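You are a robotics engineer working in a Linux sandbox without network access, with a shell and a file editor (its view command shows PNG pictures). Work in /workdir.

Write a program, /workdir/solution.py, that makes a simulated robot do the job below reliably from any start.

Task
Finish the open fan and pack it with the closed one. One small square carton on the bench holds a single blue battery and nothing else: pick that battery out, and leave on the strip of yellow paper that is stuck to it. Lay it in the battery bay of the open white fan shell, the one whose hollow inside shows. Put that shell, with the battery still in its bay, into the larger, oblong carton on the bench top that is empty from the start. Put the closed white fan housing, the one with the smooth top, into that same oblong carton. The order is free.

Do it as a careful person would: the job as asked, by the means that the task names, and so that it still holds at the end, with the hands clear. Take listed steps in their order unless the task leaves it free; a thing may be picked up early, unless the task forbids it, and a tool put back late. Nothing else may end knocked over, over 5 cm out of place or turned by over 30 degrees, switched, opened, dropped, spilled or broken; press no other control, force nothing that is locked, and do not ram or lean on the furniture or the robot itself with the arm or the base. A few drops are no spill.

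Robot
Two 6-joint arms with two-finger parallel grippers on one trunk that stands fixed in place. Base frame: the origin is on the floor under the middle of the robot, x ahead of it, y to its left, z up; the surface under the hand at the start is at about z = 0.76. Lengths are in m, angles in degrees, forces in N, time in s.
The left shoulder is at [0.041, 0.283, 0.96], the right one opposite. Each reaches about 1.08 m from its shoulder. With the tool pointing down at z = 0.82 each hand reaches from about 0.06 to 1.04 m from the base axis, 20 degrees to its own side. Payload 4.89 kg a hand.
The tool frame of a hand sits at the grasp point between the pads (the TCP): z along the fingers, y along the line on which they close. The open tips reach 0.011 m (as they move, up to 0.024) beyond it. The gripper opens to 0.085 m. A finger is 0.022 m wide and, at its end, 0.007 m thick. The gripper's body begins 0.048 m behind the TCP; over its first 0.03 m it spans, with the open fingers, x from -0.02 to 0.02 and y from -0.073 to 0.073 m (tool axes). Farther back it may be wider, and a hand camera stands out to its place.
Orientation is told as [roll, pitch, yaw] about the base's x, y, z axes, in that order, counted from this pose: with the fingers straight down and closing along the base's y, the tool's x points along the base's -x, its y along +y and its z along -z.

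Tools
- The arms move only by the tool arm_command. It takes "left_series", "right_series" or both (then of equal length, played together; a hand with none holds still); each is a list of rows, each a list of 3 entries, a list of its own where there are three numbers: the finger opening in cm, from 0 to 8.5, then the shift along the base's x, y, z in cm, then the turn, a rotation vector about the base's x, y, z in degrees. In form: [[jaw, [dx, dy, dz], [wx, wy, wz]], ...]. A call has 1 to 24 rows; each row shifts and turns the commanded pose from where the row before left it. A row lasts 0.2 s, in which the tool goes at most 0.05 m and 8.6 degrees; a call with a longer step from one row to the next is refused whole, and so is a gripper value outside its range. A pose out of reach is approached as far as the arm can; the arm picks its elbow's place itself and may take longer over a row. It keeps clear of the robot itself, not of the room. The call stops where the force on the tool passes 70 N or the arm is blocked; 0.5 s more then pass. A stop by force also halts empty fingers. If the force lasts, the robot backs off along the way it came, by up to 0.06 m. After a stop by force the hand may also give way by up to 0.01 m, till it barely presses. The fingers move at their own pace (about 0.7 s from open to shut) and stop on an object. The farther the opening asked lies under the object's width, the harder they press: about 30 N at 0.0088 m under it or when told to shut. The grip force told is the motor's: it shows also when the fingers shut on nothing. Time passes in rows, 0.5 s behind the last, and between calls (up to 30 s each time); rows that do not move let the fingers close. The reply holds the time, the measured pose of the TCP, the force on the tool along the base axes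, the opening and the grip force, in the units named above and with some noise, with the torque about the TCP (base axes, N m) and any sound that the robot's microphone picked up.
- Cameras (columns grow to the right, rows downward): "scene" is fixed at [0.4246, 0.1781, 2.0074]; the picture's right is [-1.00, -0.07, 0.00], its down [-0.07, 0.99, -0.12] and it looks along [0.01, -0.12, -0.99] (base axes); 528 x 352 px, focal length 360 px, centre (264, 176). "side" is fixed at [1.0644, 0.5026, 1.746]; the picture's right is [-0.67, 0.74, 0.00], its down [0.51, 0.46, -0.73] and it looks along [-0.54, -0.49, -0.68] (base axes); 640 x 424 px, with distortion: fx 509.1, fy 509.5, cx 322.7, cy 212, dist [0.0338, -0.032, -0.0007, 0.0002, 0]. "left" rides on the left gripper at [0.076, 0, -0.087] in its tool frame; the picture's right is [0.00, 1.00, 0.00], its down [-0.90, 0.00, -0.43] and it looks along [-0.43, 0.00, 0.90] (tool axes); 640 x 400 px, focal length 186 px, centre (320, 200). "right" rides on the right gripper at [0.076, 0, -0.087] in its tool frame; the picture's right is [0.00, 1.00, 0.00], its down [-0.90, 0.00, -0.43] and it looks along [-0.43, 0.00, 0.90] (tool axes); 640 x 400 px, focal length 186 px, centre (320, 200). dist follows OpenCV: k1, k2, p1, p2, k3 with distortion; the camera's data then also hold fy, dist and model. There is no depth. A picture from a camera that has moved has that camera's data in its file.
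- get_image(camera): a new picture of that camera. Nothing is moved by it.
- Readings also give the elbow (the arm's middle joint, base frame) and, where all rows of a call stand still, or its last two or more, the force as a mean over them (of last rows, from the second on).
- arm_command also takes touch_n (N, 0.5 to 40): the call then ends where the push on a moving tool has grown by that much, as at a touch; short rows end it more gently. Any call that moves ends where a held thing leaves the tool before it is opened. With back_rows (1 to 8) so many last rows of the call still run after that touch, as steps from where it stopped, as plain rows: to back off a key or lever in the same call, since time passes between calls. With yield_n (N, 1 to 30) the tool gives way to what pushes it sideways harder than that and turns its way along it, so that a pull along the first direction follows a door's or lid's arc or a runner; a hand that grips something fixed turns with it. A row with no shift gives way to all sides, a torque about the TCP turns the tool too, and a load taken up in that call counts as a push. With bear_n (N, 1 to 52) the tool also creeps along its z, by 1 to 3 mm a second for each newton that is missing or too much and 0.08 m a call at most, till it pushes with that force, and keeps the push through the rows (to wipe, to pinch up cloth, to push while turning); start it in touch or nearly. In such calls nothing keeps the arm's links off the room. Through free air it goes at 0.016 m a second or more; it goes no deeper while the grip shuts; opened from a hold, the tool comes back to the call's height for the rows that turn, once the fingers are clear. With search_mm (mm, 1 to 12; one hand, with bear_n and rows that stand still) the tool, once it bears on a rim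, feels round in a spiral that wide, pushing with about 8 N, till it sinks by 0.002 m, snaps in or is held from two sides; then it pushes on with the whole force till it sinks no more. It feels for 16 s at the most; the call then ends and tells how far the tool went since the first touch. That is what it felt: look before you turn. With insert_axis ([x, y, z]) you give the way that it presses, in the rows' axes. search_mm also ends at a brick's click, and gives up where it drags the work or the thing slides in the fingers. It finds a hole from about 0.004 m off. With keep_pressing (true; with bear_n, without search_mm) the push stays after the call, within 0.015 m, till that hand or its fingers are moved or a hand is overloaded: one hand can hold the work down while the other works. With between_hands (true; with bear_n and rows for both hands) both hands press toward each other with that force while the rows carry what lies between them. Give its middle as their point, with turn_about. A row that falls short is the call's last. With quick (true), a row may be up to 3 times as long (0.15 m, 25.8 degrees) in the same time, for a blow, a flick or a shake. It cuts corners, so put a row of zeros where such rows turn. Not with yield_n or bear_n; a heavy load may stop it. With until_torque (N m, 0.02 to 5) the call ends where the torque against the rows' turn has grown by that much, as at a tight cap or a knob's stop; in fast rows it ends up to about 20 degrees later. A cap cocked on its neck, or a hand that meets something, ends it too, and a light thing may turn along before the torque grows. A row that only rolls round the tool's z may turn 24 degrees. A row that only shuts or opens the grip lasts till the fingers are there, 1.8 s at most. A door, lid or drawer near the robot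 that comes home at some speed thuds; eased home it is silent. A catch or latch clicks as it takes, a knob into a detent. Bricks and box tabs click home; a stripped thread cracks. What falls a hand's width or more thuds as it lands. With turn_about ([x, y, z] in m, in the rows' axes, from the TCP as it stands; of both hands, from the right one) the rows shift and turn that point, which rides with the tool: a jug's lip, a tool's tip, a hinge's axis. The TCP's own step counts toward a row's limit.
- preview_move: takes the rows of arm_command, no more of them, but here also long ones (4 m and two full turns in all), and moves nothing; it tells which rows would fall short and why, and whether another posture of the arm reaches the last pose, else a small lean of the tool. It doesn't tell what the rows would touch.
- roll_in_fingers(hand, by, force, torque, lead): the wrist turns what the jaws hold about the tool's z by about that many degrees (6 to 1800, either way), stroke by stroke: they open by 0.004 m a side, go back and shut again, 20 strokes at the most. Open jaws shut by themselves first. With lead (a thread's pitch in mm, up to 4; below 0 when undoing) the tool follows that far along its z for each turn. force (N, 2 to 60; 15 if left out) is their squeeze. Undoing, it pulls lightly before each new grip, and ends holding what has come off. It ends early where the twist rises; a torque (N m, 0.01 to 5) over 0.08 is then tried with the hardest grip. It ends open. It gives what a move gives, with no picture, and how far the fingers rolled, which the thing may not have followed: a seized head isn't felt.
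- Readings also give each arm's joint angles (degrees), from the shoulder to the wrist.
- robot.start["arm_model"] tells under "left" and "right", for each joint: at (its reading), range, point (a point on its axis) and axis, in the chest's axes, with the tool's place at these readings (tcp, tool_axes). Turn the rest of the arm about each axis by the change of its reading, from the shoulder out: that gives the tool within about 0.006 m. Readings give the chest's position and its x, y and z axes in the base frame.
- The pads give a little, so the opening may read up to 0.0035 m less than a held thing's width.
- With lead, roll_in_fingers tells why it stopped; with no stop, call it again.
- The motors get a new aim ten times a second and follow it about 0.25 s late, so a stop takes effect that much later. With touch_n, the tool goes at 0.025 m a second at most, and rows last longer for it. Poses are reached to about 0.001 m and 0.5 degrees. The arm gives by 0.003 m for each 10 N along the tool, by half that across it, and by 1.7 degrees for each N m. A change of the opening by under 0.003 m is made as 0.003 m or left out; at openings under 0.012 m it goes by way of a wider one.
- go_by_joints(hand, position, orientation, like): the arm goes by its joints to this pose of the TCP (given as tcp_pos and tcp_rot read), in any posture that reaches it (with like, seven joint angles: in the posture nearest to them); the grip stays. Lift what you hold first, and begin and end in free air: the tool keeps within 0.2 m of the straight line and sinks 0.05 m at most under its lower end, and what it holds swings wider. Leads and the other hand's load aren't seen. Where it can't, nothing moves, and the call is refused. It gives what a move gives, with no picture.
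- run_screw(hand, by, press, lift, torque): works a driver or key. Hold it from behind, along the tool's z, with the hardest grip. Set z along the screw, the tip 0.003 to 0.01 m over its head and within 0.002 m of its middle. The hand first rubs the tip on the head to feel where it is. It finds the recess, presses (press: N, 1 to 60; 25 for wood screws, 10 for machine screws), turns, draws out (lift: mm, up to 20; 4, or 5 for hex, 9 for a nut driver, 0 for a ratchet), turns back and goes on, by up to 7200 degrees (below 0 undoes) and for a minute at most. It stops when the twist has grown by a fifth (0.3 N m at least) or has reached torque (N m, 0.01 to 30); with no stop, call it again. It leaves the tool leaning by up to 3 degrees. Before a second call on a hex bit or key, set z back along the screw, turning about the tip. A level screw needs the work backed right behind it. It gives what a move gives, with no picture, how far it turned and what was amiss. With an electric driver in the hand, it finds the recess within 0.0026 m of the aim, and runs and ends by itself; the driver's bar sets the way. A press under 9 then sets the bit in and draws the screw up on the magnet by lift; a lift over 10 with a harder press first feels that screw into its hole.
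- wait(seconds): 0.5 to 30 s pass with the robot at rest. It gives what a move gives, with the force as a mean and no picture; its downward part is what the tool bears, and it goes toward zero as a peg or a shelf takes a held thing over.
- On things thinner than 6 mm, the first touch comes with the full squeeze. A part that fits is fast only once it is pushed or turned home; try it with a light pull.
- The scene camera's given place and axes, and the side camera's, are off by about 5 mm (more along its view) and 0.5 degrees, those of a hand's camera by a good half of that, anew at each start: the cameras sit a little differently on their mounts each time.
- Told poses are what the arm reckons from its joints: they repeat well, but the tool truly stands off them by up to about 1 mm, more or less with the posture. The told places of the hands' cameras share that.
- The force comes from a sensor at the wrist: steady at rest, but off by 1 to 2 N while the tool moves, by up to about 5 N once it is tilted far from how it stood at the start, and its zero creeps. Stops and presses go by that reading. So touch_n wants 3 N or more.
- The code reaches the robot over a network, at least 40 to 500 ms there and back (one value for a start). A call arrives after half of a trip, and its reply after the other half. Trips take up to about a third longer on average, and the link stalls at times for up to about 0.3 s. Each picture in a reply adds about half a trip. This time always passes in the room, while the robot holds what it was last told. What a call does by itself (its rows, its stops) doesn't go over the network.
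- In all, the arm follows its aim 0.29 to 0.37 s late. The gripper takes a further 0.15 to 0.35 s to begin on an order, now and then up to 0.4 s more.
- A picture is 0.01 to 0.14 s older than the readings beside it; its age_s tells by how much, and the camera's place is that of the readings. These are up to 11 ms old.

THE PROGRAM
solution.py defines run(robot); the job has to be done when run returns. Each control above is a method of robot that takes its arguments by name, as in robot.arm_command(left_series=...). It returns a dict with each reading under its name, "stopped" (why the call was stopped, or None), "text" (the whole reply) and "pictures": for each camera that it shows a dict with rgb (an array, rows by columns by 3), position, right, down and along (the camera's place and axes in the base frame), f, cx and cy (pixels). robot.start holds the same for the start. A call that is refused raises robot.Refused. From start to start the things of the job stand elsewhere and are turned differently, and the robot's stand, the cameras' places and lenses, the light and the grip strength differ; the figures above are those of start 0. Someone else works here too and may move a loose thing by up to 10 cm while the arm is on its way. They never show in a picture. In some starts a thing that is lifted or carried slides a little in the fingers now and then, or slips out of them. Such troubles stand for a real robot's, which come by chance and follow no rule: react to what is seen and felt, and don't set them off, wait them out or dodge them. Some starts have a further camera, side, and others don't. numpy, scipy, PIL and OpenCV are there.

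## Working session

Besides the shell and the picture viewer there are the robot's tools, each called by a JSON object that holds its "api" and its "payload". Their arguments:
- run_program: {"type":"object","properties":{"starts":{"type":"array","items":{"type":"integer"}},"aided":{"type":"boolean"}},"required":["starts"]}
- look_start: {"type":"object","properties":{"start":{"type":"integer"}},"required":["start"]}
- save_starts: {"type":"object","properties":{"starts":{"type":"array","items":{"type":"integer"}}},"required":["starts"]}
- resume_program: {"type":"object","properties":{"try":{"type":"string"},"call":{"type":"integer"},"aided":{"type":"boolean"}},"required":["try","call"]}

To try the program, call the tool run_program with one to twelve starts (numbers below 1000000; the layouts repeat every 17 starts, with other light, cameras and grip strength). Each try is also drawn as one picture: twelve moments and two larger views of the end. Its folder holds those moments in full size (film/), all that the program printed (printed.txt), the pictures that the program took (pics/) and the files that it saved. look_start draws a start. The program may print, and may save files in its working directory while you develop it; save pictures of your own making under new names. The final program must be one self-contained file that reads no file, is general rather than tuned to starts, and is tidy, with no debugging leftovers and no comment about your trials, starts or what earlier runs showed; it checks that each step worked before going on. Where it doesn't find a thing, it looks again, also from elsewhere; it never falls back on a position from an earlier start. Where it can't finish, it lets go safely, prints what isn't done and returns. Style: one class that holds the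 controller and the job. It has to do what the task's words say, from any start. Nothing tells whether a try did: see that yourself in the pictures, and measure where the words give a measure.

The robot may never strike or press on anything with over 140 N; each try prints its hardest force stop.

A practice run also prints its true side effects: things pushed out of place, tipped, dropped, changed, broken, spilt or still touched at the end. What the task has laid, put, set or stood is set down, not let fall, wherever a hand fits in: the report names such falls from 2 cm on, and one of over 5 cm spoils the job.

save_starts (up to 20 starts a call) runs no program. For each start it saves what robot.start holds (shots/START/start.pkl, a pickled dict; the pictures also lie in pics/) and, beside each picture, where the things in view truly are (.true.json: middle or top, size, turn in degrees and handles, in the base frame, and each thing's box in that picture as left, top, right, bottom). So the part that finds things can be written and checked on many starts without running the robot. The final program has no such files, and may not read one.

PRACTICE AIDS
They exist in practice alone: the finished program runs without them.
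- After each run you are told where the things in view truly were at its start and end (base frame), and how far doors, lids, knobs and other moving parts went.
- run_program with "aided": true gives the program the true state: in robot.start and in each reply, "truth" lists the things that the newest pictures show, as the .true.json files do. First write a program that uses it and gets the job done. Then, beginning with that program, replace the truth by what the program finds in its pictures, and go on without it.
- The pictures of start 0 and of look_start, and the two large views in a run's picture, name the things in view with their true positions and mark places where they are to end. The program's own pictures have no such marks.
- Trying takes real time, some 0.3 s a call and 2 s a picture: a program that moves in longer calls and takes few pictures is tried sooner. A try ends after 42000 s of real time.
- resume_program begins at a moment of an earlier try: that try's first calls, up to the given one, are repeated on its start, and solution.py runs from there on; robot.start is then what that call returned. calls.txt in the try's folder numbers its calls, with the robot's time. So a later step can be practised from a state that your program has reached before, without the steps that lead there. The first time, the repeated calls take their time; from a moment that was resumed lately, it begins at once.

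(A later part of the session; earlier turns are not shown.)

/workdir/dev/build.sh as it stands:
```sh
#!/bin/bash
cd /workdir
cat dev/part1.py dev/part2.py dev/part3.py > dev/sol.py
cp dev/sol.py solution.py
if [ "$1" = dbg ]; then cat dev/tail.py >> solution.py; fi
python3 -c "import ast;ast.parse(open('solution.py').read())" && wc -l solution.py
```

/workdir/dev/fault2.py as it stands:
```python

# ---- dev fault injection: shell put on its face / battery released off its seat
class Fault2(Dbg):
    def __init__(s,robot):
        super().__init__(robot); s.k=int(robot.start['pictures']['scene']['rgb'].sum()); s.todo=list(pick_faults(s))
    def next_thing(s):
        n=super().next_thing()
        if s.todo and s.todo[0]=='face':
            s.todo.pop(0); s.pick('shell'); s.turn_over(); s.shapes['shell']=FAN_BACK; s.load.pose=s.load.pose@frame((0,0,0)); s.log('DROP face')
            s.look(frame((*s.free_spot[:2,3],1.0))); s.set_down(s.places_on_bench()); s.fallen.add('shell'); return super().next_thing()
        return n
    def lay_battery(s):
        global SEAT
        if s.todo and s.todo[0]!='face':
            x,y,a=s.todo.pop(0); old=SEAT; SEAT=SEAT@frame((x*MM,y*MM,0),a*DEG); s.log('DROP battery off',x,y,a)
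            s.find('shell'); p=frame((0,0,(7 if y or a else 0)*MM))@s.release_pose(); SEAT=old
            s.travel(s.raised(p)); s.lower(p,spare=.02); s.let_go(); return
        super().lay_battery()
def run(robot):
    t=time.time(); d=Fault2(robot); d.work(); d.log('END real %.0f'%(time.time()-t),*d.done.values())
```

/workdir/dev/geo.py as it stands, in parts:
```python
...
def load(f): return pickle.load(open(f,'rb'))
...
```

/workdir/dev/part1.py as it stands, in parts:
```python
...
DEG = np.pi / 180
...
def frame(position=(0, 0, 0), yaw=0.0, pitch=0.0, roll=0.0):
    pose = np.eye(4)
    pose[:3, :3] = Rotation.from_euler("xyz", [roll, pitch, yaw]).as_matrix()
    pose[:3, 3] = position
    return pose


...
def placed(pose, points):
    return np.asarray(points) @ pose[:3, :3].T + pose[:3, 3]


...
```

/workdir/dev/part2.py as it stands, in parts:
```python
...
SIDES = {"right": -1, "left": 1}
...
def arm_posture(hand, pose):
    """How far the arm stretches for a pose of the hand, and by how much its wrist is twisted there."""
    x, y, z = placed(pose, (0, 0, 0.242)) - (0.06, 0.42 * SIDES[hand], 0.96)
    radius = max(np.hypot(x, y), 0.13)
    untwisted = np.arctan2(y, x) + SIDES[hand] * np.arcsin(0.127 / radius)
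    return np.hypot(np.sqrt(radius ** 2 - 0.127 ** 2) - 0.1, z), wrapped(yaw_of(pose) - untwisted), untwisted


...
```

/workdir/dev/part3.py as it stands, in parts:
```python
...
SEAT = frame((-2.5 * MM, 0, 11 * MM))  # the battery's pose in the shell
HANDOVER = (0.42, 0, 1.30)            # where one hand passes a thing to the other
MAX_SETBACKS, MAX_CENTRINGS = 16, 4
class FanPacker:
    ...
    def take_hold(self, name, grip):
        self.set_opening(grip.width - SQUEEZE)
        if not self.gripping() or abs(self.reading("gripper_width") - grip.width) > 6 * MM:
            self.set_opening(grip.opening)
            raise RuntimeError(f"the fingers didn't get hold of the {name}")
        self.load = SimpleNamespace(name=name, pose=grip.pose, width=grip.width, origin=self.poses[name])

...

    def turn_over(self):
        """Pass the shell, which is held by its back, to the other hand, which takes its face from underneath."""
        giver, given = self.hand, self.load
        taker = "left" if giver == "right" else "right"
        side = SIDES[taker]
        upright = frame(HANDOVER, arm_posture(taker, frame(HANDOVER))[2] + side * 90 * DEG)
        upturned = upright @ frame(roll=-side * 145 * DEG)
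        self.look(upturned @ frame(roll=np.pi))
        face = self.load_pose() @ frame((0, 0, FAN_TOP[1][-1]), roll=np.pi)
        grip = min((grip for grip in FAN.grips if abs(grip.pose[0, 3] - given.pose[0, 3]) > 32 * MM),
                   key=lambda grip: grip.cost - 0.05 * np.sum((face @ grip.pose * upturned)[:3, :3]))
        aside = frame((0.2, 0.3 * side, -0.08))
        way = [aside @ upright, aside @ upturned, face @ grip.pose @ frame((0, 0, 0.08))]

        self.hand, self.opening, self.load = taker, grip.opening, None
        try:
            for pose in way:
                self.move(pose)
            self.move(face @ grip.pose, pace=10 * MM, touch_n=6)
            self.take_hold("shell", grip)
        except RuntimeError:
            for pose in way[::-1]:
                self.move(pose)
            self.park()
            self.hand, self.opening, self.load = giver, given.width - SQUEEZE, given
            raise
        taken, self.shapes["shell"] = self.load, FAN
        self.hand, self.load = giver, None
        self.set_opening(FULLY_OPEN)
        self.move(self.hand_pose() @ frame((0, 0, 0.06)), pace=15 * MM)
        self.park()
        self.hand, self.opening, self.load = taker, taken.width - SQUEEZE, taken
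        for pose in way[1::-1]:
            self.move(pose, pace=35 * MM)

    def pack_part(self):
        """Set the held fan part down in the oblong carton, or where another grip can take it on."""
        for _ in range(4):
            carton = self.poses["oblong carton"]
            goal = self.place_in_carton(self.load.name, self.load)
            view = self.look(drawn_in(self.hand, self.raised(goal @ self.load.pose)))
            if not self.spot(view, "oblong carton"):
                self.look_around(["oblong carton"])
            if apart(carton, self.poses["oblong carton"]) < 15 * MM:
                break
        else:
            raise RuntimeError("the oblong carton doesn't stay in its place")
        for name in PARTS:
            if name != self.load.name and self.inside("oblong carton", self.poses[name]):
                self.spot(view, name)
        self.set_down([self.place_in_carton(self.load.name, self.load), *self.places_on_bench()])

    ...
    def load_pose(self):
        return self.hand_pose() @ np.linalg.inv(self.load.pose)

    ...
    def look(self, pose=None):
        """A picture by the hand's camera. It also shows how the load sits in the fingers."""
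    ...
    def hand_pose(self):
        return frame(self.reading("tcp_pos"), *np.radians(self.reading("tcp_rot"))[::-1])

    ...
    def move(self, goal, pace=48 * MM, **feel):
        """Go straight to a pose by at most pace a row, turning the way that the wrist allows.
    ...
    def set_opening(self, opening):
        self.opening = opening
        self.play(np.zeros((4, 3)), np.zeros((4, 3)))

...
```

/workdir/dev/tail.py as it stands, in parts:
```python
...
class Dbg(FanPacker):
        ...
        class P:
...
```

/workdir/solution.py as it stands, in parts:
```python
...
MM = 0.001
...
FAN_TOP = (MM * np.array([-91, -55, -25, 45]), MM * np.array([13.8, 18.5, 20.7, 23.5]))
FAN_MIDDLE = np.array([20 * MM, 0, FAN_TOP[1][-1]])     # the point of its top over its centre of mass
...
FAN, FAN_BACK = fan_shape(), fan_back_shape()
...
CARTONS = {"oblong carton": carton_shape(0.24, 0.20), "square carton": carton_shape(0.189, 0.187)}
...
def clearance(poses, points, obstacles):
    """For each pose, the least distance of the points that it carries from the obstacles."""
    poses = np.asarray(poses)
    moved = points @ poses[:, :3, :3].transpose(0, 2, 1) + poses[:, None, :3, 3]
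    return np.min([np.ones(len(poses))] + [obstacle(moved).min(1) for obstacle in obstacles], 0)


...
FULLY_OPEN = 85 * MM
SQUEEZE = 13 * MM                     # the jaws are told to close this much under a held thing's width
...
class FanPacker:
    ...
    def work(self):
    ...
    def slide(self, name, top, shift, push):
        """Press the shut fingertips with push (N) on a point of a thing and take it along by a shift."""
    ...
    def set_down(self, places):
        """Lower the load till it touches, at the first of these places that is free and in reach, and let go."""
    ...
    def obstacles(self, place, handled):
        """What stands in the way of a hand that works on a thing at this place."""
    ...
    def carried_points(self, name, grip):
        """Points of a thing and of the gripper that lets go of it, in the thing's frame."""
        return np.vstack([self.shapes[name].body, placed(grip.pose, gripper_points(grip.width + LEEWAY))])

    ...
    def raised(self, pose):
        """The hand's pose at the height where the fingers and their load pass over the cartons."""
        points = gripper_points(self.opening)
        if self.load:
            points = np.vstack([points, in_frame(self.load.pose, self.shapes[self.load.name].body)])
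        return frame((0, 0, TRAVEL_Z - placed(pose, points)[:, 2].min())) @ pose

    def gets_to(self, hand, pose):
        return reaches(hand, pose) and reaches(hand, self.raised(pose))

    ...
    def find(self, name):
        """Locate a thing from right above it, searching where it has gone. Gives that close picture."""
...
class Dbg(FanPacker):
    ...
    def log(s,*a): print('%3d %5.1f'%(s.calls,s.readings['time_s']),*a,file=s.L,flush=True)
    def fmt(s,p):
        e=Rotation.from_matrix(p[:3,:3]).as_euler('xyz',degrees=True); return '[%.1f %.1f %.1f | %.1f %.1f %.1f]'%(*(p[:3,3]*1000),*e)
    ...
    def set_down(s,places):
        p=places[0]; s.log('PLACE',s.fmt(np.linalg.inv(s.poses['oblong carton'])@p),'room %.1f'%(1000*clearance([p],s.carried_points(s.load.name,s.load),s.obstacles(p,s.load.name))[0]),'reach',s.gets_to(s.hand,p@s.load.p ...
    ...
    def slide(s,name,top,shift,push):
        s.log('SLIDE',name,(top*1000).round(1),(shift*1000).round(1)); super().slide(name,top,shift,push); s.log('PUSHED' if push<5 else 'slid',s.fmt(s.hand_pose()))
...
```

```bash
cd /workdir; sed -n 25,42p runs/016_start102/calls.txt | cut -c1-260; ls shots | head -3; python3 - <<'E'
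import pickle,glob
s=pickle.load(open(sorted(glob.glob('shots/*/start.pkl'))[0],'rb'))
import pprint
pprint.pprint(s['arm_model'],width=200,compact=True)
print({k:v for k,v in s.items() if k not in('arm_model','pictures','text','truth')})
E
```

```text
25 46.6 s arm_command
26 50.9 s arm_command
27 51.0 s get_image
28 54.0 s arm_command
29 57.5 s arm_command
30 60.0 s arm_command
31 61.1 s arm_command
32 62.4 s arm_command
33 63.6 s arm_command
34 65.7 s arm_command
35 67.8 s arm_command
36 68.9 s arm_command
37 70.0 s arm_command
38 75.3 s arm_command
39 78.2 s arm_command
40 81.5 s arm_command
41 81.6 s get_image
42 83.4 s arm_command
0
1
10
{'left': {'at': [7.85, 9.65, 0.0, 81.73, 91.4, 89.99, 7.82],
          'axis': [[0.0, 0.0, -1.0], [0.1366, 0.9906, 0.0], [0.0, 0.0, 0.0], [0.1366, 0.9906, 0.0], [-0.1366, -0.9906, 0.0], [0.9906, -0.1366, 0.0003], [-0.0002, 0.0002, 1.0]],
          'point': [[0.06, 0.42, 0.0], [0.0412, 0.2833, 0.0], [0.0412, 0.2833, 0.0], [0.1296, 0.4033, 0.419], [0.5179, 0.3498, 0.4095], [0.5005, 0.224, 0.4095], [0.5996, 0.2103, 0.3095]],
          'range': [[-170.0, 170.0], [-95.0, 112.0], [0.0, 0.0], [2.0, 164.0], [-66.0, 273.0], [-170.0, 170.0], [-175.0, 175.0]],
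          'slides': [False, False, False, False, False, False, False],
          'tcp': [0.5996, 0.2103, 0.1675],
          'tool_axes': [[-1.0, 0.0005, -0.0002], [0.0005, 1.0, -0.0002], [0.0002, -0.0002, -1.0]]},
 'right': {'at': [-9.19, 6.12, 0.0, 82.28, 88.51, 90.14, -9.2],
           'axis': [[0.0, 0.0, 1.0], [0.1596, 0.9872, 0.0], [0.0, 0.0, 0.0], [0.1596, 0.9872, 0.0], [-0.1596, -0.9872, 0.0], [-0.9872, 0.1596, -0.0018], [0.0013, -0.0027, -1.0]],
           'point': [[0.06, -0.42, 0.0], [0.082, -0.2838, 0.0], [0.082, -0.2838, 0.0], [0.1059, -0.4203, 0.4226], [0.4927, -0.4829, 0.4335], [0.513, -0.3575, 0.4335], [0.6118, -0.3737, 0.3336]],
           'range': [[-170.0, 170.0], [-95.0, 112.0], [0.0, 0.0], [2.0, 164.0], [-66.0, 273.0], [-170.0, 170.0], [-175.0, 175.0]],
           'slides': [False, False, False, False, False, False, False],
           'tcp': [0.612, -0.3741, 0.1916],
           'tool_axes': [[-1.0, -0.0002, -0.0013], [-0.0002, 1.0, -0.0027], [0.0013, -0.0027, -1.0]]}}
{'stopped': None, 'time_s': 0.0, 'left_tcp_pos': [0.5998, 0.2104, 1.1274], 'left_tcp_rot': [0.0, 0.0, 0.0], 'left_force': [0.0, 0.0, 0.0], 'left_ft_torque': [0.0, 0.0, 0.0], 'left_gripper_width': 0.0851, 'left_grasp_force': 0.0, 'left_joint angles': [7.8, 9.7, 0.0, 81.7, 91.4, 90.0, 7.8], 'left_elbow': [0.13, 0.4031, 1.3789], 'right_tcp_pos': [0.6117, -0.3742, 1.1515], 'right_tcp_rot': [-0.2, -0.1, 0.0], 'right_force': [0.0, 0.0, 0.0], 'right_ft_torque': [0.0, 0.0, 0.0], 'right_gripper_width': 0.0851, 'right_grasp_force': 0.0, 'right_joint angles': [-9.2, 6.1, 0.0, 82.3, 88.5, 90.1, -9.2], 'right_elbow': [0.1059, -0.42, 1.3829], 'chest position': [-0.0, 0.0, 0.96], 'chest axes': [[1.0, -0.0002, 0.0], [0.0002, 1.0, 0.0], [0.0, 0.0, 1.0]]}
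```

```bash
cd /workdir/dev; cat > kin.py <<'E'
import pickle,numpy as np,itertools
from scipy.spatial.transform import Rotation as R
from scipy.optimize import least_squares
exec(open('part1.py').read()+open('part2.py').read())
M=pickle.load(open('../shots/0/start.pkl','rb'))['arm_model']
IDX=[0,1,3,4,5,6]
def fk(h,q):
    m=M[h]; T=np.eye(4); pts=[]
    for k,i in enumerate(IDX):
        A=np.eye(4); A[:3,:3]=R.from_rotvec(np.array(m['axis'][i])*np.radians(q[k]-m['at'][i])).as_matrix(); p=np.array(m['point'][i]); A[:3,3]=p-A[:3,:3]@p
        pts.append(placed(T,p)+(0,0,.96)); T=T@A
    E=np.eye(4); E[:3,3]=m['tcp']; P=T@E; P[2,3]+=.96
    return P,np.array(pts)
def ik(h,P,q0):
    def e(q):
        F=fk(h,q)[0]; return np.r_[F[:3,3]-P[:3,3],0.3*R.from_matrix(F[:3,:3]@P[:3,:3].T).as_rotvec()]
    r=least_squares(e,q0,max_nfev=30); return r.x,np.abs(r.fun).max()
def path(h,A,B,q,n=14):
    ends=[]
    for pose in (A,B):
        roll,pitch,_=R.from_matrix(pose[:3,:3]).as_euler('xyz'); ends.append(np.r_[pose[:3,3],roll,pitch,sum(arm_posture(h,pose)[1:])])
    Q=[];err=0
    for s in np.linspace(0,1,n):
        x=ends[0]+(ends[1]-ends[0])*s; q,e=ik(h,frame(x[:3],x[5],x[4],x[3]),q); Q.append(q); err=max(err,e)
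    return np.array(Q),err
def home(h): return np.array(M[h]['at'])[IDX]
def margin(h,Q):
    rg=np.array(M[h]['range'])[IDX]; return np.minimum(Q-rg[:,0],rg[:,1]-Q).min(), np.abs(np.sin(np.radians(Q[:,4]))).min()
if __name__=='__main__':
  for H,beta,r in itertools.product([(0.5,0,1.2),(0.6,0,1.2),(0.55,0,1.3)],(30,45,60),(90,105)):
    out=[]
    for taker in ('left',):
        giver='right' if taker=='left' else 'left'; side=SIDES[taker]
        facing=frame(H,side*(90-beta)*DEG,roll=-side*r*DEG); offering=facing@frame(roll=np.pi)
        park=frame((0.42,0.45*side,1.42)); q,_=ik(taker,park,home(taker))
        Q1,e1=path(taker,park,facing@frame((0,0,.08)),q); Q2,e2=path(taker,facing@frame((0,0,.08)),facing,Q1[-1],3)
        Q3,e3=path(taker,facing,frame((0.42,0,1.0)),Q2[-1])
        low=frame((0.42,0,0.88)); q,_=ik(giver,low,home(giver))
        G1,e4=path(giver,low,offering,q); G2,e5=path(giver,offering,offering@frame((0,0,.06)),G1[-1],3); G3,e6=path(giver,offering@frame((0,0,.06)),frame((0.42,-0.45*side,1.42)),G2[-1])
        print(H,beta,r,'taker',Q2[-1].round(),'%.0f %.2f'%margin(taker,np.vstack([Q1,Q2,Q3])),'giver',G1[-1].round(),'%.0f %.2f'%margin(giver,np.vstack([G1,G2,G3])),'err %.4f'%max(e1,e2,e3,e4,e5,e6))
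E
python3 kin.py
```

```text
(0.5, 0, 1.2) 30 90 taker [ 32.  10. 125. 225.  92.  90.] 26 0.63 giver [ 14.  48.  35.  -8.  46. -90.] 9 0.63 err 0.0000
(0.5, 0, 1.2) 30 105 taker [ 32.  21. 122. 249.  92.  90.] 16 0.49 giver [ 14.  41.  38.  10.  47. -76.] 11 0.70 err 0.0000
(0.5, 0, 1.2) 45 90 taker [ 21.   9. 127. 226.  66.  90.] 25 0.51 giver [ 10.  37.  54.   0.  35. -90.] 44 0.52 err 0.0000
(0.5, 0, 1.2) 45 105 taker [ 22.  20. 124. 250.  68.  96.] 13 0.34 giver [ 11.  29.  58.  23.  37. -69.] 45 0.59 err 0.0000
(0.5, 0, 1.2) 60 90 taker [ 13.  11. 124. 225.  43.  90.] 28 0.34 giver [  8.  27.  69.   6.  22. -90.] 48 0.36 err 0.0000
(0.5, 0, 1.2) 60 105 taker [ 14.  22. 120. 253.  46. 105.] 8 0.18 giver [  8.  18.  75.  39.  26. -57.] 48 0.44 err 0.0000
(0.6, 0, 1.2) 30 90 taker [ 25.  18. 114. 222.  85.  90.] 35 0.65 giver [ 11.  66.   0. -23.  45. -89.] -56 0.65 err 0.0532
(0.6, 0, 1.2) 30 105 taker [ 25.  28. 110. 244.  85.  91.] 21 0.53 giver [ 12.  62.   0.  -6.  47. -75.] -56 0.71 err 0.0445
(0.6, 0, 1.2) 45 90 taker [ 16.  18. 114. 222.  61.  90.] 36 0.54 giver [  9.  62.   8. -20.  36. -90.] -60 0.53 err 0.0144
(0.6, 0, 1.2) 45 105 taker [ 17.  28. 110. 245.  63.  98.] 18 0.39 giver [ 10.  49.  24.   8.  38. -70.] -58 0.61 err 0.0084
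(0.6, 0, 1.2) 60 90 taker [ 10.  21. 110. 221.  40.  90.] 41 0.37 giver [  6.  43.  43.  -4.  23. -90.] 35 0.38 err 0.0000
(0.6, 0, 1.2) 60 105 taker [ 11.  31. 104. 248.  43. 107.] 14 0.22 giver [  7.  33.  53.  31.  27. -58.] 42 0.46 err 0.0000
(0.55, 0, 1.3) 30 90 taker [ 28.   5. 112. 208.  88.  90.] 40 0.64 giver [ 12.  59.   0. -31.  44. -90.] -52 0.64 err 0.0520
(0.55, 0, 1.3) 30 105 taker [ 28.  14. 112. 231.  88.  91.] 34 0.51 giver [ 12.  54.   0. -13.  46. -75.] -2 0.71 err 0.0487
(0.55, 0, 1.3) 45 90 taker [ 19.   5. 113. 208.  64.  90.] 39 0.53 giver [ 10.  57.   0. -32.  35. -90.] -2 0.53 err 0.0160
(0.55, 0, 1.3) 45 105 taker [ 19.  14. 112. 233.  65.  97.] 34 0.37 giver [ 10.  48.  10.  -6.  37. -69.] -2 0.60 err 0.0151
(0.55, 0, 1.3) 60 90 taker [ 11.   8. 110. 208.  41.  90.] 44 0.36 giver [  7.  36.  39. -14.  23. -90.] 32 0.37 err 0.0000
(0.55, 0, 1.3) 60 105 taker [ 12.  17. 107. 236.  44. 106.] 27 0.20 giver [  8.  27.  47.  20.  27. -57.] 34 0.45 err 0.0000
```

```bash
cd /workdir/dev; sed -i 's/\[(0.5,0,1.2),(0.6,0,1.2),(0.55,0,1.3)\],(30,45,60),(90,105)/[(0.5,0,1.1),(0.5,0,1.05)],(21,45,69),(83,90,97)/' kin.py; python3 kin.py
python3 - <<'E'
import re
s=open('part3.py').read()
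a=s.index('    def turn_over(self):'); b=s.index('    def pack_part(self):')
s=s[:a]+'''    def turn_over(self):
        """Pass the shell, which is held by its back, to the other hand, which takes it by its face."""
        giver, given = self.hand, self.load
        taker = "left" if giver == "right" else "right"
        facing = frame(HANDOVER, SIDES[taker] * 45 * DEG, roll=-SIDES[taker] * 90 * DEG)
        self.look(facing @ frame(roll=np.pi))
        face = self.load_pose() @ frame((0, 0, FAN_TOP[1][-1]), roll=np.pi)
        grip = min((grip for grip in FAN.grips if abs(grip.pose[0, 3] - given.pose[0, 3]) > 32 * MM),
                   key=lambda grip: grip.cost - 0.05 * np.sum((face @ grip.pose * facing)[:3, :3]))
        apart_from = frame((0, 0, 0.07))

        self.hand, self.opening, self.load = taker, grip.opening, None
        try:
            self.move(face @ grip.pose @ apart_from)
            self.move(face @ grip.pose, pace=10 * MM, touch_n=6)
            self.take_hold("shell", grip)
        except RuntimeError:
            self.move(face @ grip.pose @ apart_from)
            self.park()
            self.hand, self.opening, self.load = giver, given.width - SQUEEZE, given
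            raise
        taken, self.shapes["shell"] = self.load, FAN
        self.hand, self.load = giver, None
        self.set_opening(FULLY_OPEN)
        self.move(self.hand_pose() @ apart_from, pace=15 * MM)
        self.park()
        self.hand, self.opening, self.load = taker, taken.width - SQUEEZE, taken

'''.replace('apart_from','backed_off')+s[b:]
s=s.replace('HANDOVER = (0.42, 0, 1.30)            #','HANDOVER = (0.5, 0, 1.1)              #')
open('part3.py','w').write(s)
E
./build.sh dbg; cat fault2.py >> ../solution.py; cat >> ../solution.py <<'E'
def pick_faults(s): return ['face']
E
```

```text
(0.5, 0, 1.1) 21 83 taker [ 37.  20. 127. 230. 106.  92.] 23 0.75 giver [ 16.  57.  37.  -5.  53. -95.] 9 0.65 err 0.0000
(0.5, 0, 1.1) 21 90 taker [ 38.  26. 126. 241. 107.  90.] 19 0.69 giver [ 16.  53.  39.   2.  53. -90.] 12 0.68 err 0.0000
(0.5, 0, 1.1) 21 97 taker [ 37.  31. 124. 252. 106.  88.] 13 0.63 giver [ 16.  50.  41.  10.  53. -85.] 16 0.71 err 0.0000
(0.5, 0, 1.1) 45 83 taker [ 21.  17. 131. 231.  67.  87.] 19 0.58 giver [  11.   43.   63.    3.   35. -100.] 48 0.49 err 0.0000
(0.5, 0, 1.1) 45 90 taker [ 21.  23. 130. 244.  66.  90.] 18 0.51 giver [ 10.  38.  65.  14.  35. -90.] 48 0.52 err 0.0000
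(0.5, 0, 1.1) 45 97 taker [ 21.  29. 128. 255.  67.  93.] 8 0.43 giver [ 11.  34.  68.  25.  35. -80.] 48 0.55 err 0.0000
(0.5, 0, 1.1) 69 83 taker [ 10.  20. 127. 223.  31.  78.] 25 0.31 giver [   7.   33.   81.   -2.   16. -115.] 46 0.23 err 0.0000
(0.5, 0, 1.1) 69 90 taker [  9.  26. 124. 241.  30.  90.] 24 0.23 giver [  6.  25.  87.  22.  15. -89.] 47 0.25 err 0.0000
(0.5, 0, 1.1) 69 97 taker [ 10.  32. 121. 256.  31. 102.] 4 0.16 giver [  7.  18.  93.  48.  16. -64.] 48 0.28 err 0.0000
(0.5, 0, 1.05) 21 83 taker [ 37.  28. 128. 238. 106.  92.] 19 0.75 giver [ 16.  58.  42.   1.  53. -95.] 20 0.65 err 0.0000
(0.5, 0, 1.05) 21 90 taker [ 38.  33. 126. 249. 107.  90.] 16 0.69 giver [ 16.  54.  44.   9.  53. -90.] 23 0.68 err 0.0000
(0.5, 0, 1.05) 21 97 taker [ 37.  38. 123. 259. 106.  88.] 5 0.63 giver [ 16.  50.  47.  17.  53. -85.] 27 0.71 err 0.0000
(0.5, 0, 1.05) 45 83 taker [ 21.  25. 133. 240.  67.  87.] 16 0.58 giver [  11.   45.   66.    9.   35. -100.] 48 0.49 err 0.0000
(0.5, 0, 1.05) 45 90 taker [ 21.  31. 131. 252.  66.  90.] 12 0.51 giver [ 10.  41.  69.  20.  35. -90.] 48 0.52 err 0.0000
(0.5, 0, 1.05) 45 97 taker [ 21.  37. 128. 263.  67.  93.] -2 0.43 giver [ 11.  36.  72.  31.  35. -80.] 48 0.55 err 0.0000
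(0.5, 0, 1.05) 69 83 taker [ 10.  27. 128. 232.  31.  78.] 22 0.31 giver [   7.   36.   84.    4.   16. -115.] 44 0.23 err 0.0000
(0.5, 0, 1.05) 69 90 taker [  9.  34. 125. 248.  30.  90.] 19 0.23 giver [  6.  28.  90.  29.  15. -89.] 45 0.25 err 0.0000
(0.5, 0, 1.05) 69 97 taker [ 10.  39. 120. 263.  31. 102.] -4 0.16 giver [  7.  21.  97.  55.  16. -64.] 46 0.28 err 0.0000
1258 solution.py
```

{"api": "run_program", "payload": {"starts": [102], "aided": true}}

```text
start 102: the program ran to its end; ended at 473 s after 198 calls; force stops 0; side effects: none; picture: runs/017_start102/film.png
truly, at the start (base frame, m): taped coiled-lead battery middle [0.401, -0.24, 0.774], turned 0.0 degrees; battery bay top [0.42, -0.01, 0.762], turned 0.0 degrees; fan shell middle [0.427, -0.016, 0.773], turned 0.0 degrees; torn carton middle [0.368, 0.321, 0.797], turned 114.0 degrees; closed fan housing middle [0.867, -0.276, 0.771], turned -73.0 degrees; small carton middle [0.385, -0.205, 0.798], turned -88.0 degrees; battery lead middle [0.589, -0.269, 0.763]; battery middle [0.585, -0.12, 0.769], turned -96.0 degrees; fan wheel middle [0.497, -0.01, 0.772], turned to 0.0 degrees (shut 0.0, open 360.0)
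truly, at the end (base frame, m): taped coiled-lead battery middle [0.395, 0.35, 0.776], turned 144.0 degrees; battery bay top [0.398, 0.346, 0.766], turned -36.0 degrees; fan shell middle [0.401, 0.338, 0.777], turned -36.0 degrees; torn carton middle [0.368, 0.321, 0.797], turned 114.0 degrees; closed fan housing middle [0.334, 0.303, 0.777], turned 143.0 degrees
truly, parts that move: fan wheel turns from 0 (shut) to 360 (open) degrees: 0 at the start, -5.9 to 0.1 on the way, 0.1 at the end; fan wheel turns from 0 (shut) to 360 (open) degrees: -0.9 at the start, -0.9 to -0.9 on the way, -0.9 at the end; fan wheel turns from 0 (shut) to 360 (open) degrees: -5.9 at the start, -5.9 to -5.9 on the way, -5.9 at the end; fan wheel turns from 0 (shut) to 360 (open) degrees: -1.7 at the start, -1.7 to -1.7 on the way, -1.7 at the end; fan wheel turns from 0 (shut) to 360 (open) degrees: -1.7 at the start, -1.7 to -1.7 on the way, -1.7 at the end; fan wheel turns from 0 (shut) to 360 (open) degrees: -1.7 at the start, -1.7 to -1.7 on the way, -1.7 at the end; fan wheel turns from 0 (shut) to 360 (open) degrees: -1.7 at the start, -1.7 to -1.7 on the way, -1.7 at the end
Setback: the shell isn't where it was.
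Setback: the shell isn't where it was.
Setback: the shell isn't where it was.
Setback: the shell isn't where it was.
Setback: the shell isn't where it was.
Done: the fan is finished and packed.
```

```bash
cd /workdir; cut -c1-210 runs/017_start102/log.txt | sed -n 24,135p | grep -v "spot oblong"
```

```text
 22  40.2    spot shell [419.9 -11.7 760.0 | 0.0 0.0 -0.0] ERR(-0.2 -1.4 0.0 -0.0) tilt 0
 23  42.2 HOLD shell [10.0 0.0 26.7 | 0.0 0.0 0.0] [33.8, 27.1, 0.0, 115.2, 142.7, 90.1, 33.8] others [[583.0, -121.0]]
 24  44.3 JAW 38.9 -> 50.4 28.7N [429.5 -11.8 786.7 | 0.1 -0.3 0.0] [-0.9, -0.1, 1.2]
 25  46.4 FLIP
 27  50.9 LOOK 11 right [500.5 0.2 1099.8 | 90.1 -0.1 44.8] load [-10.8 -0.3 -26.2 | -0.0 0.2 -0.1]  ERR(-1.2 18.3 17.6 -0.0) tilt 90
 29  59.4 HOLD shell [50.0 0.0 25.9 | 0.0 0.0 0.0] [13.2, 21.0, 0.0, 134.5, 245.6, 58.5, 90.3] others [[583.0, -121.0]]
 30  61.5 JAW 42.8 -> 54.9 28.8N [507.6 47.8 1100.0 | -90.1 0.4 45.3] [-0.3, -0.5, 0.5]
 31  63.6 JAW 85.0 -> 85.3 0.1N [500.4 -0.0 1099.6 | 90.2 0.4 45.3] [0.5, 1.2, 3.4]
 33  70.1 flipped [13.2, 21.0, 0.0, 134.6, 245.6, 58.5, 90.3]
 33  70.1 DROP face
 35  74.6 LOOK 12 left [419.7 -11.8 1000.3 | 0.2 0.2 0.0] load [-47.0 2.0 -25.6 | -0.0 2.5 -0.2]  ERR(1.5 2.0 1.9 -0.2) tilt 179
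 35  74.6 PLACE [-85.8 -323.6 0.0 | 0.0 0.0 155.9] room 36.5 reach True goal [374.0 -9.8 787.6 | -0.0 -2.5 -179.8]
 39  89.8 STOP stopped in row 9 (left hand): TOUCH [373.7 -9.4 787.5 | 0.0 -2.6 -179.9] [0.1, -0.3, 0.8] 0.0549 29.1
 40  91.7 JAW 60.8 -> 61.6 0.1N [373.7 -9.4 787.5 | 0.0 -2.6 -179.9] [0.5, -0.2, 0.5]
 45 104.1 LOOK 13 left [380.2 325.2 970.3 | -0.2 0.4 24.2]
 47 107.4 LOOK 14 left [460.1 -12.3 889.2 | 0.5 -0.1 0.0]
 47 107.4    spot shell/BACK [421.1 -6.8 760.0 | 0.0 0.0 -179.7] ERR(-0.2 -1.5 2.0 0.3) tilt 177
 47 107.4    seated False 
 47 107.4 GRIP shell left [10.0 0.0 22.7 | 0.0 0.0 0.0] open 72 w 51.9 room 38.0
 51 120.1 LOOK 15 left [410.8 -7.1 810.9 | 0.0 -0.1 -179.8]
 51 120.1    spot shell/BACK [419.4 -14.3 760.0 | 0.0 0.0 -179.6] ERR(1.5 6.0 2.0 0.4) tilt 177
 51 120.1 SETBACK the shell isn't where it was
 56 132.4 LOOK 16 left [380.0 329.0 969.6 | -0.4 0.0 24.0]
 58 135.6 LOOK 17 left [458.8 -14.0 889.4 | 0.4 0.1 0.8]
 58 135.6    spot shell/BACK [421.0 -6.8 760.0 | 0.0 0.0 -179.7] ERR(-0.1 -1.5 2.0 0.3) tilt 177
 58 135.6    seated False 
 62 148.4 LOOK 18 left [410.6 -7.6 810.5 | -0.1 -0.1 -179.7]
 62 148.4    spot shell/BACK [417.0 -12.5 760.0 | 0.0 0.0 -179.4] ERR(3.9 4.2 2.0 0.6) tilt 177
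 62 148.4 SETBACK the shell isn't where it was
 67 161.4 LOOK 19 left [380.8 330.3 968.9 | -0.5 -0.1 24.0]
 69 164.7 LOOK 20 left [456.2 -11.8 890.5 | 0.3 -0.1 0.4]
 69 164.7    spot shell/BACK [421.3 -6.9 760.0 | 0.0 0.0 -179.7] ERR(-0.4 -1.4 2.0 0.3) tilt 177
 69 164.7    seated False 
 69 164.7 GRIP shell left [10.0 0.0 22.7 | 0.0 0.0 0.0] open 72 w 51.9 room 37.9
 73 177.3 LOOK 21 left [410.5 -6.2 810.9 | -0.2 0.2 -179.5]
 73 177.3    spot shell/BACK [419.2 -14.2 760.0 | 0.0 0.0 -179.6] ERR(1.7 5.9 2.0 0.4) tilt 177
 73 177.3 SETBACK the shell isn't where it was
 78 189.5 LOOK 22 left [380.2 329.1 969.7 | -0.3 -0.1 23.7]
 80 192.8 LOOK 23 left [458.8 -13.6 890.2 | 0.2 -0.1 0.6]
 80 192.8    spot shell/BACK [421.0 -7.0 760.0 | 0.0 0.0 -179.6] ERR(-0.1 -1.3 2.0 0.4) tilt 177
 80 192.8    seated False 
 84 205.4 LOOK 24 left [410.8 -6.6 811.7 | -0.3 0.1 -179.4]
 84 205.4    spot shell/BACK [419.4 -14.0 760.0 | 0.0 0.0 -179.6] ERR(1.5 5.7 2.0 0.4) tilt 177
 84 205.4 SETBACK the shell isn't where it was
 89 217.6 LOOK 25 left [380.4 330.0 970.0 | 0.0 0.2 23.9]
 91 220.8 LOOK 26 left [458.6 -14.6 890.1 | 0.3 -0.1 0.5]
 91 220.8    spot shell/BACK [421.1 -6.8 760.0 | 0.0 0.0 -179.6] ERR(-0.2 -1.5 2.0 0.4) tilt 177
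 91 220.8    seated False 
 91 220.8 GRIP shell left [10.0 0.0 22.7 | 0.0 0.0 0.0] open 72 w 51.9 room 38.0
 95 233.5 LOOK 27 left [410.4 -6.3 810.8 | -0.4 0.2 -179.4]
 95 233.5    spot shell/BACK [419.3 -14.2 760.0 | 0.0 0.0 -179.6] ERR(1.6 5.9 2.0 0.4) tilt 177
 95 233.5 SETBACK the shell isn't where it was
100 245.7 LOOK 28 left [380.7 330.0 970.4 | -0.1 -0.0 23.9]
102 249.0 LOOK 29 left [458.8 -14.5 889.7 | 0.3 0.1 0.7]
102 249.0    spot shell/BACK [421.1 -7.1 760.0 | 0.0 0.0 -179.7] ERR(-0.2 -1.2 2.0 0.3) tilt 177
102 249.0    seated False 
102 249.0 GRIP shell left [10.0 0.0 22.7 | 0.0 0.0 0.0] open 72 w 51.9 room 37.7
106 261.7 LOOK 30 left [411.2 -7.1 809.7 | 0.1 0.0 179.9]
106 261.7    spot shell/BACK [419.3 -12.2 760.0 | 0.0 0.0 -179.5] ERR(1.6 3.9 2.0 0.5) tilt 177
107 264.6 HOLD shell [10.0 0.0 22.7 | 0.0 0.0 0.0] [37.1, 28.1, 0.0, 114.0, 141.7, 90.0, -142.5] others [[583.0, -121.0]]
108 266.7 JAW 38.9 -> 50.7 28.7N [409.0 -12.6 783.2 | -0.2 -0.4 -179.6] [-0.1, -0.5, 0.7]
109 268.8 FLIP
112 276.5 LOOK 31 left [499.1 0.8 1099.2 | -90.2 0.1 -45.1] load [-10.0 0.0 -22.7 | 0.0 0.0 0.0] SAME ERR(1.6 -4.9 18.3 -2.1) tilt 91
114 285.3 HOLD shell [50.0 0.0 25.9 | 0.0 0.0 0.0] [13.4, 21.3, 0.0, 134.0, 245.0, 58.6, 90.3] others [[583.0, -121.0]]
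115 287.2 JAW 42.8 -> 55.1 28.6N [510.8 -45.4 1099.4 | 89.8 0.7 -45.2] [-1.4, 0.8, 2.5]
116 289.3 JAW 85.0 -> 85.3 0.1N [498.5 0.1 1099.3 | -90.0 0.1 -45.1] [-1.3, -1.8, 1.3]
118 296.1 flipped [13.4, 21.3, 0.0, 134.1, 245.1, 58.6, 90.3]
120 300.6 LOOK 32 right [419.4 -11.2 999.5 | 0.1 0.1 0.2] load [-54.1 -2.4 -24.0 | 0.0 1.7 0.9]  ERR(-1.8 -1.3 0.6 0.1) tilt 2
120 300.6    spot battery [398.9 -243.7 774.0 | 0.0 0.0 179.2] ERR(-2.1 -3.7 0.0 -0.8) tilt 0
120 300.6 PLACE [-87.5 -328.6 0.0 | 0.0 0.0 156.0] room 33.3 reach True goal [366.5 -13.2 785.6 | 0.0 -1.7 179.1]
124 315.5 STOP stopped in row 7 (right hand): TOUCH [366.0 -13.1 787.2 | 0.2 -1.5 179.0] [0.2, -0.5, 1.3] 0.0551 28.8
125 317.2 JAW 60.8 -> 61.1 0.1N [366.0 -13.1 787.2 | 0.2 -1.5 179.0] [-0.1, -0.1, 1.3]
130 327.6 LOOK 33 right [379.1 329.8 970.7 | -0.3 0.1 24.0]
132 330.8 LOOK 34 right [459.9 -12.1 890.0 | 0.2 -0.4 0.2]
132 330.8    spot shell [417.4 -14.5 760.0 | 0.0 0.0 179.7] ERR(1.5 1.8 0.0 -0.3) tilt 0
132 330.8    seated False 
134 333.3 LOOK 35 right [459.0 -244.4 894.0 | 0.0 0.2 -0.8]
134 333.3    spot battery [398.2 -241.5 774.0 | 0.0 0.0 179.7] ERR(-2.8 -1.5 0.0 -0.3) tilt 0
134 333.3 GRIP battery right [-0.0 -1.7 19.3 | -5.0 0.0 180.0] open 25 w 18.0 room 7.8
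137 340.4 HOLD battery [-0.0 -1.7 19.3 | -5.0 0.0 180.0] [11.0, 10.5, 0.0, 140.1, 149.6, 95.0, 11.4] others [[583.0, -121.0]]
138 342.3 JAW 5.0 -> 18.5 29.1N [397.3 -239.7 793.4 | -5.1 0.1 -0.4] [-0.2, -1.2, 2.8]
141 346.9 LOOK 36 right [457.7 -14.9 889.8 | 0.0 -0.3 -0.1] load [1.8 0.0 -19.4 | -5.0 -0.6 -179.9]  ERR(-2.4 0.1 -0.6 -0.0) tilt 6
141 346.9    spot shell [417.7 -14.7 760.0 | 0.0 0.0 179.8] ERR(1.2 2.0 0.0 -0.2) tilt 0
144 351.5 LOOK 37 right [417.2 -15.3 822.7 | 0.3 -0.6 -0.6] load [1.6 -0.0 -19.4 | -5.0 -0.6 -179.9]  ERR(-2.9 -0.3 -0.7 0.5) tilt 6
144 351.5    spot shell [417.6 -14.5 760.0 | 0.0 0.0 179.7] ERR(1.3 1.8 0.0 -0.3) tilt 0
146 355.1 JAW 23.0 -> 23.1 0.1N [418.8 -13.8 803.9 | -0.1 -1.0 -0.1] [-0.3, -1.0, 1.6]
150 360.8 LOOK 38 right [380.0 325.7 969.0 | -0.1 -0.2 24.3]
152 364.0 LOOK 39 right [457.8 -14.7 890.6 | 0.4 0.2 -0.2]
152 364.0    spot shell [417.6 -14.6 760.0 | 0.0 0.0 179.8] ERR(1.3 1.9 0.0 -0.2) tilt 0
152 364.0    seated True [-4.5 1.8 11.0 | 0.0 0.0 -0.2]
152 364.0 GRIP shell right [10.0 0.0 26.7 | 0.0 0.0 180.0] open 72 w 51.9 room 30.3
155 369.5 LOOK 40 right [407.2 -14.6 814.7 | 0.0 -0.2 -0.2]
155 369.5    spot shell [417.5 -14.6 760.0 | 0.0 0.0 179.8] ERR(1.4 1.9 0.0 -0.2) tilt 0
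156 371.5 HOLD shell [10.0 0.0 26.7 | 0.0 0.0 180.0] [34.9, 25.5, 0.0, 118.1, 143.7, 90.1, 35.1] others [[583.0, -121.0]]
157 373.6 JAW 38.9 -> 50.7 28.9N [406.7 -15.0 787.0 | 0.0 -0.2 -0.2] [-1.5, -1.0, 3.2]
161 382.7 LOOK 41 right [406.0 338.9 889.8 | 0.0 -0.2 144.0] load [10.9 1.7 -26.3 | -0.0 -0.3 -179.5]  ERR(0.5 -1.7 0.6 -0.5) tilt 0
161 382.7 PLACE [37.1 11.2 4.0 | 0.0 0.0 -60.0] room 10.4 reach True goal [406.8 339.1 790.2 | 0.0 -0.3 143.5]
164 390.8 STOP stopped in row 9 (right hand): TOUCH [407.3 339.2 790.9 | -0.1 -0.2 143.4] [0.2, -0.5, 1.9] 0.0507 29.1
165 392.7 JAW 56.9 -> 57.7 0.0N [407.3 339.2 790.9 | -0.1 -0.2 143.4] [0.1, -0.7, 1.5]
169 400.7 LOOK 42 right [381.7 324.1 969.6 | 0.1 -0.2 24.4]
171 406.2 LOOK 43 right [365.2 368.5 889.5 | 0.1 0.0 143.7]
171 406.2    spot shell [397.3 344.6 764.0 | 0.0 0.0 -35.9] ERR(0.0 -2.6 0.0 0.1) tilt 0
```

```bash
cd /workdir/dev
cat > fault3.py <<'E'

# ---- dev fault injection: housing slid against the outside of a carton wall
class Fault3(Dbg):
    todo=1
    def pack_part(s):
        if s.load.name!='housing' or not s.todo: return super().pack_part()
        s.todo=0; c=s.poses['oblong carton']; h=CARTONS['oblong carton'].half
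        P=[(c@frame(yaw=a)@frame((h[k%2]+0.053,0,0),t),c@frame(yaw=a)) for k,a in enumerate(np.arange(4)*np.pi/2) for t in (np.pi/2,-np.pi/2)]
        P=[p for p in P if s.gets_to(s.hand,p[0]@s.load.pose) and 0.3<p[0][0,3]<0.7]
        pts=s.carried_points('housing',s.load)
        room=[min(clearance([p[0]],pts,s.obstacles(p[0],'housing'))[0],0.005)-0.01*abs(p[0][1,3]) for p in P]
        p,w=P[int(np.argmax(room))]; s.log('DROP beside',s.fmt(p),room)
        s.look(s.raised(p@s.load.pose)); s.set_down([p]); s.find('housing')
        s.slide('housing',placed(s.poses['housing'],FAN_MIDDLE),-0.02*w[:3,0],6); s.fallen.add('housing')
def run(robot):
    t=time.time(); d=Fault3(robot); d.work(); d.log('END real %.0f'%(time.time()-t),*d.done.values())
E
./build.sh dbg; cat fault3.py >> ../solution.py
```

```text
1258 solution.py
```

{"api": "run_program", "payload": {"starts": [103,104], "aided": true}}

```text
start 103: the program ran to its end; ended at 167 s after 84 calls; force stops 0; side effects: none; picture: runs/018_start103/film.png
truly, at the start (base frame, m): taped coiled-lead battery middle [0.401, -0.24, 0.774], turned 0.0 degrees; battery bay top [0.42, -0.01, 0.762], turned 0.0 degrees; fan shell middle [0.427, -0.016, 0.773], turned 0.0 degrees; torn carton middle [0.486, 0.206, 0.797], turned -173.0 degrees; closed fan housing middle [0.688, -0.148, 0.772], turned 57.0 degrees; small carton middle [0.385, -0.205, 0.798], turned -88.0 degrees; battery lead middle [0.589, -0.269, 0.763]; battery middle [0.585, -0.12, 0.769], turned -96.0 degrees; fan wheel middle [0.497, -0.01, 0.772], turned to 0.0 degrees (shut 0.0, open 360.0); release sheet middle [0.44, -0.503, 0.76], its own corners [[0.392, -0.4, 0.76], [0.351, -0.575, 0.761], [0.488,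 -0.606, 0.762], [0.528, -0.431, 0.76]], 100% lying open; battery middle [0.491, -0.543, 0.769], turned -5.0 degrees
truly, at the end (base frame, m): taped coiled-lead battery middle [0.471, 0.243, 0.776], turned 37.0 degrees; battery bay top [0.47, 0.242, 0.766], turned 36.0 degrees; fan shell middle [0.479, 0.242, 0.777], turned 36.0 degrees; torn carton middle [0.486, 0.206, 0.797], turned -173.0 degrees; closed fan housing middle [0.492, 0.17, 0.777], turned -143.0 degrees
truly, parts that move: fan wheel turns from 0 (shut) to 360 (open) degrees: 0 at the start, 0 to 0 on the way, 0 at the end; fan wheel turns from 0 (shut) to 360 (open) degrees: 0 at the start, 0 to 0 on the way, -0 at the end; fan wheel turns from 0 (shut) to 360 (open) degrees: -0 at the start, -0 to -0 on the way, -0 at the end; fan wheel turns from 0 (shut) to 360 (open) degrees: -0.1 at the start, -0.1 to -0.1 on the way, -0.1 at the end; fan wheel turns from 0 (shut) to 360 (open) degrees: -0.1 at the start, -0.1 to -0.1 on the way, -0.1 at the end; fan wheel turns from 0 (shut) to 360 (open) degrees: -0.2 at the start, -0.2 to -0.2 on the way, -0.2 at the end; fan wheel turns from 0 (shut) to 360 (open) degrees: -0.2 at the start, -0.2 to -0.2 on the way, -0.2 at the end; fan wheel turns from 0 (shut) to 360 (open) degrees: -0.2 at the start, -0.2 to -0.2 on the way, -0.2 at the end
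Setback: there is no free place in reach for the housing.
Done: the fan is finished and packed.

start 104: the program ran to its end; ended at 190 s after 83 calls; force stops 0; side effects: none; picture: runs/018_start104/film.png
truly, at the start (base frame, m): taped coiled-lead battery middle [0.402, -0.24, 0.774], turned 0.0 degrees; battery bay top [0.421, -0.01, 0.762], turned 0.0 degrees; fan shell middle [0.428, -0.016, 0.773], turned 0.0 degrees; torn carton middle [0.425, 0.295, 0.797], turned 142.0 degrees; closed fan housing middle [0.695, -0.521, 0.772], turned -116.0 degrees; battery lead middle [0.589, -0.269, 0.763]; small carton middle [0.385, -0.205, 0.798], turned -88.0 degrees; fan wheel middle [0.497, -0.01, 0.772], turned to 0.0 degrees (shut 0.0, open 360.0); battery middle [0.585, -0.12, 0.769], turned -96.0 degrees; release sheet middle [0.44, -0.503, 0.76], its own corners [[0.392, -0.4, 0.76], [0.352, -0.575, 0.761], [0.488, -0.606, 0.762], [0.528, -0.431, 0.76]], 100% lying open; battery middle [0.491, -0.543, 0.769], turned -5.0 degrees; battery lead middle [0.584, -0.537, 0.762]; battery middle [0.494, -0.572, 0.769], turned 6.0 degrees
truly, at the end (base frame, m): taped coiled-lead battery middle [0.438, 0.33, 0.776], turned -8.0 degrees; battery bay top [0.439, 0.332, 0.766], turned -8.0 degrees; fan shell middle [0.445, 0.326, 0.777], turned -8.0 degrees; torn carton middle [0.425, 0.295, 0.797], turned 142.0 degrees; closed fan housing middle [0.402, 0.263, 0.777], turned 172.0 degrees
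truly, parts that move: fan wheel turns from 0 (shut) to 360 (open) degrees: 0 at the start, 0 to 0.2 on the way, -0 at the end; fan wheel turns from 0 (shut) to 360 (open) degrees: 0 at the start, 0 to 0 on the way, 0 at the end; fan wheel turns from 0 (shut) to 360 (open) degrees: 0 at the start, 0 to 0 on the way, 0 at the end; fan wheel turns from 0 (shut) to 360 (open) degrees: -0 at the start, -0 to -0 on the way, -0 at the end; fan wheel turns from 0 (shut) to 360 (open) degrees: 0.2 at the start, 0.2 to 0.2 on the way, 0.2 at the end; fan wheel turns from 0 (shut) to 360 (open) degrees: 0.7 at the start, 0.7 to 0.7 on the way, 0.7 at the end; fan wheel turns from 0 (shut) to 360 (open) degrees: 1.4 at the start, 1.4 to 1.4 on the way, 1.4 at the end; fan wheel turns from 0 (shut) to 360 (open) degrees: 1.4 at the start, 1.4 to 1.4 on the way, 1.4 at the end
Setback: there is no free place in reach for the housing.
Done: the fan is finished and packed.
```

```bash
cd /workdir; for s in 103 104; do echo == $s; sed -n '/DROP/,$p' runs/018_start$s/log.txt | grep -v -E "spot oblong|LOOK|spot shell|seated" | cut -c1-200; done
```

```text
== 103
 62 116.7 DROP beside [504.7 34.5 760.0 | 0.0 0.0 6.5] [np.float64(-0.011503809235665328), np.float64(-0.009612355400413277), np.float64(-0.00961235540041329), np.float64(-0.008065865799544606), np.fl
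 66 130.8 PLACE [-173.0 0.0 0.0 | 0.0 0.0 -90.0] room -7.5 reach True goal [515.9 34.9 785.3 | -0.0 0.7 -173.8]
 66 130.8 SETBACK there is no free place in reach for the housing
 69 138.9 PLACE [-38.0 -11.7 4.0 | 0.0 0.0 120.0] room 10.5 reach True goal [493.5 163.1 789.4 | -0.0 1.1 36.1]
 72 147.9 STOP stopped in row 8 (right hand): TOUCH [492.9 163.9 791.2 | 0.2 1.3 36.3] [-0.2, -0.6, 1.3] 0.0508 29.3
 73 149.8 JAW 56.9 -> 56.9 0.0N [492.9 163.9 791.2 | 0.2 1.3 36.3] [0.0, -0.5, 0.4]
 81 158.1    spot housing [500.6 170.8 764.0 | 0.0 0.0 -143.5] ERR(-0.5 -1.1 0.0 -0.5) tilt 0
 84 166.5 END real 222 True True True
== 104
 62 137.2 DROP beside [319.2 156.9 760.0 | 0.0 0.0 -38.1] [np.float64(-0.01159516063640422), np.float64(-0.009289589374515015), np.float64(-0.009289589374515015), np.float64(-0.00970509983108105)]
 65 146.0 PLACE [-173.0 0.0 0.0 | 0.0 0.0 -90.0] room -8.8 reach True goal [326.3 151.8 785.0 | -0.0 1.2 141.7]
 65 146.0 SETBACK there is no free place in reach for the housing
 68 155.1 PLACE [-38.5 -10.9 4.0 | 0.0 0.0 120.0] room 11.0 reach True goal [399.9 258.6 788.6 | -0.0 1.2 -8.3]
 71 165.1 STOP stopped in row 6 (right hand): TOUCH [399.2 258.3 792.1 | -0.0 0.9 -8.3] [-0.3, 0.2, -0.4] 0.0507 39.3
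 72 167.5 JAW 56.9 -> 57.6 0.0N [399.3 258.1 792.4 | 0.1 1.2 -8.3] [0.0, -0.1, 0.4]
 80 180.4    spot housing [410.0 255.3 764.0 | 0.0 0.0 171.9] ERR(-2.1 0.8 0.0 -0.1) tilt 0
 83 190.0 END real 241 True True True
```

```bash
cd /workdir/dev; sed -i 's/+0.053,0,0/+0.064,0,0/; s/-0.02\*w/-0.033*w/' fault3.py; ./build.sh dbg; cat fault3.py >> ../solution.py; tail -14 ../solution.py | cut -c1-160
```

```text
1258 solution.py
class Fault3(Dbg):
    todo=1
    def pack_part(s):
        if s.load.name!='housing' or not s.todo: return super().pack_part()
        s.todo=0; c=s.poses['oblong carton']; h=CARTONS['oblong carton'].half
        P=[(c@frame(yaw=a)@frame((h[k%2]+0.064,0,0),t),c@frame(yaw=a)) for k,a in enumerate(np.arange(4)*np.pi/2) for t in (np.pi/2,-np.pi/2)]
        P=[p for p in P if s.gets_to(s.hand,p[0]@s.load.pose) and 0.3<p[0][0,3]<0.7]
        pts=s.carried_points('housing',s.load)
        room=[min(clearance([p[0]],pts,s.obstacles(p[0],'housing'))[0],0.005)-0.01*abs(p[0][1,3]) for p in P]
        p,w=P[int(np.argmax(room))]; s.log('DROP beside',s.fmt(p),room)
        s.look(s.raised(p@s.load.pose)); s.set_down([p]); s.find('housing')
        s.slide('housing',placed(s.poses['housing'],FAN_MIDDLE),-0.033*w[:3,0],6); s.fallen.add('housing')
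def run(robot):
    t=time.time(); d=Fault3(robot); d.work(); d.log('END real %.0f'%(time.time()-t),*d.done.values())
```

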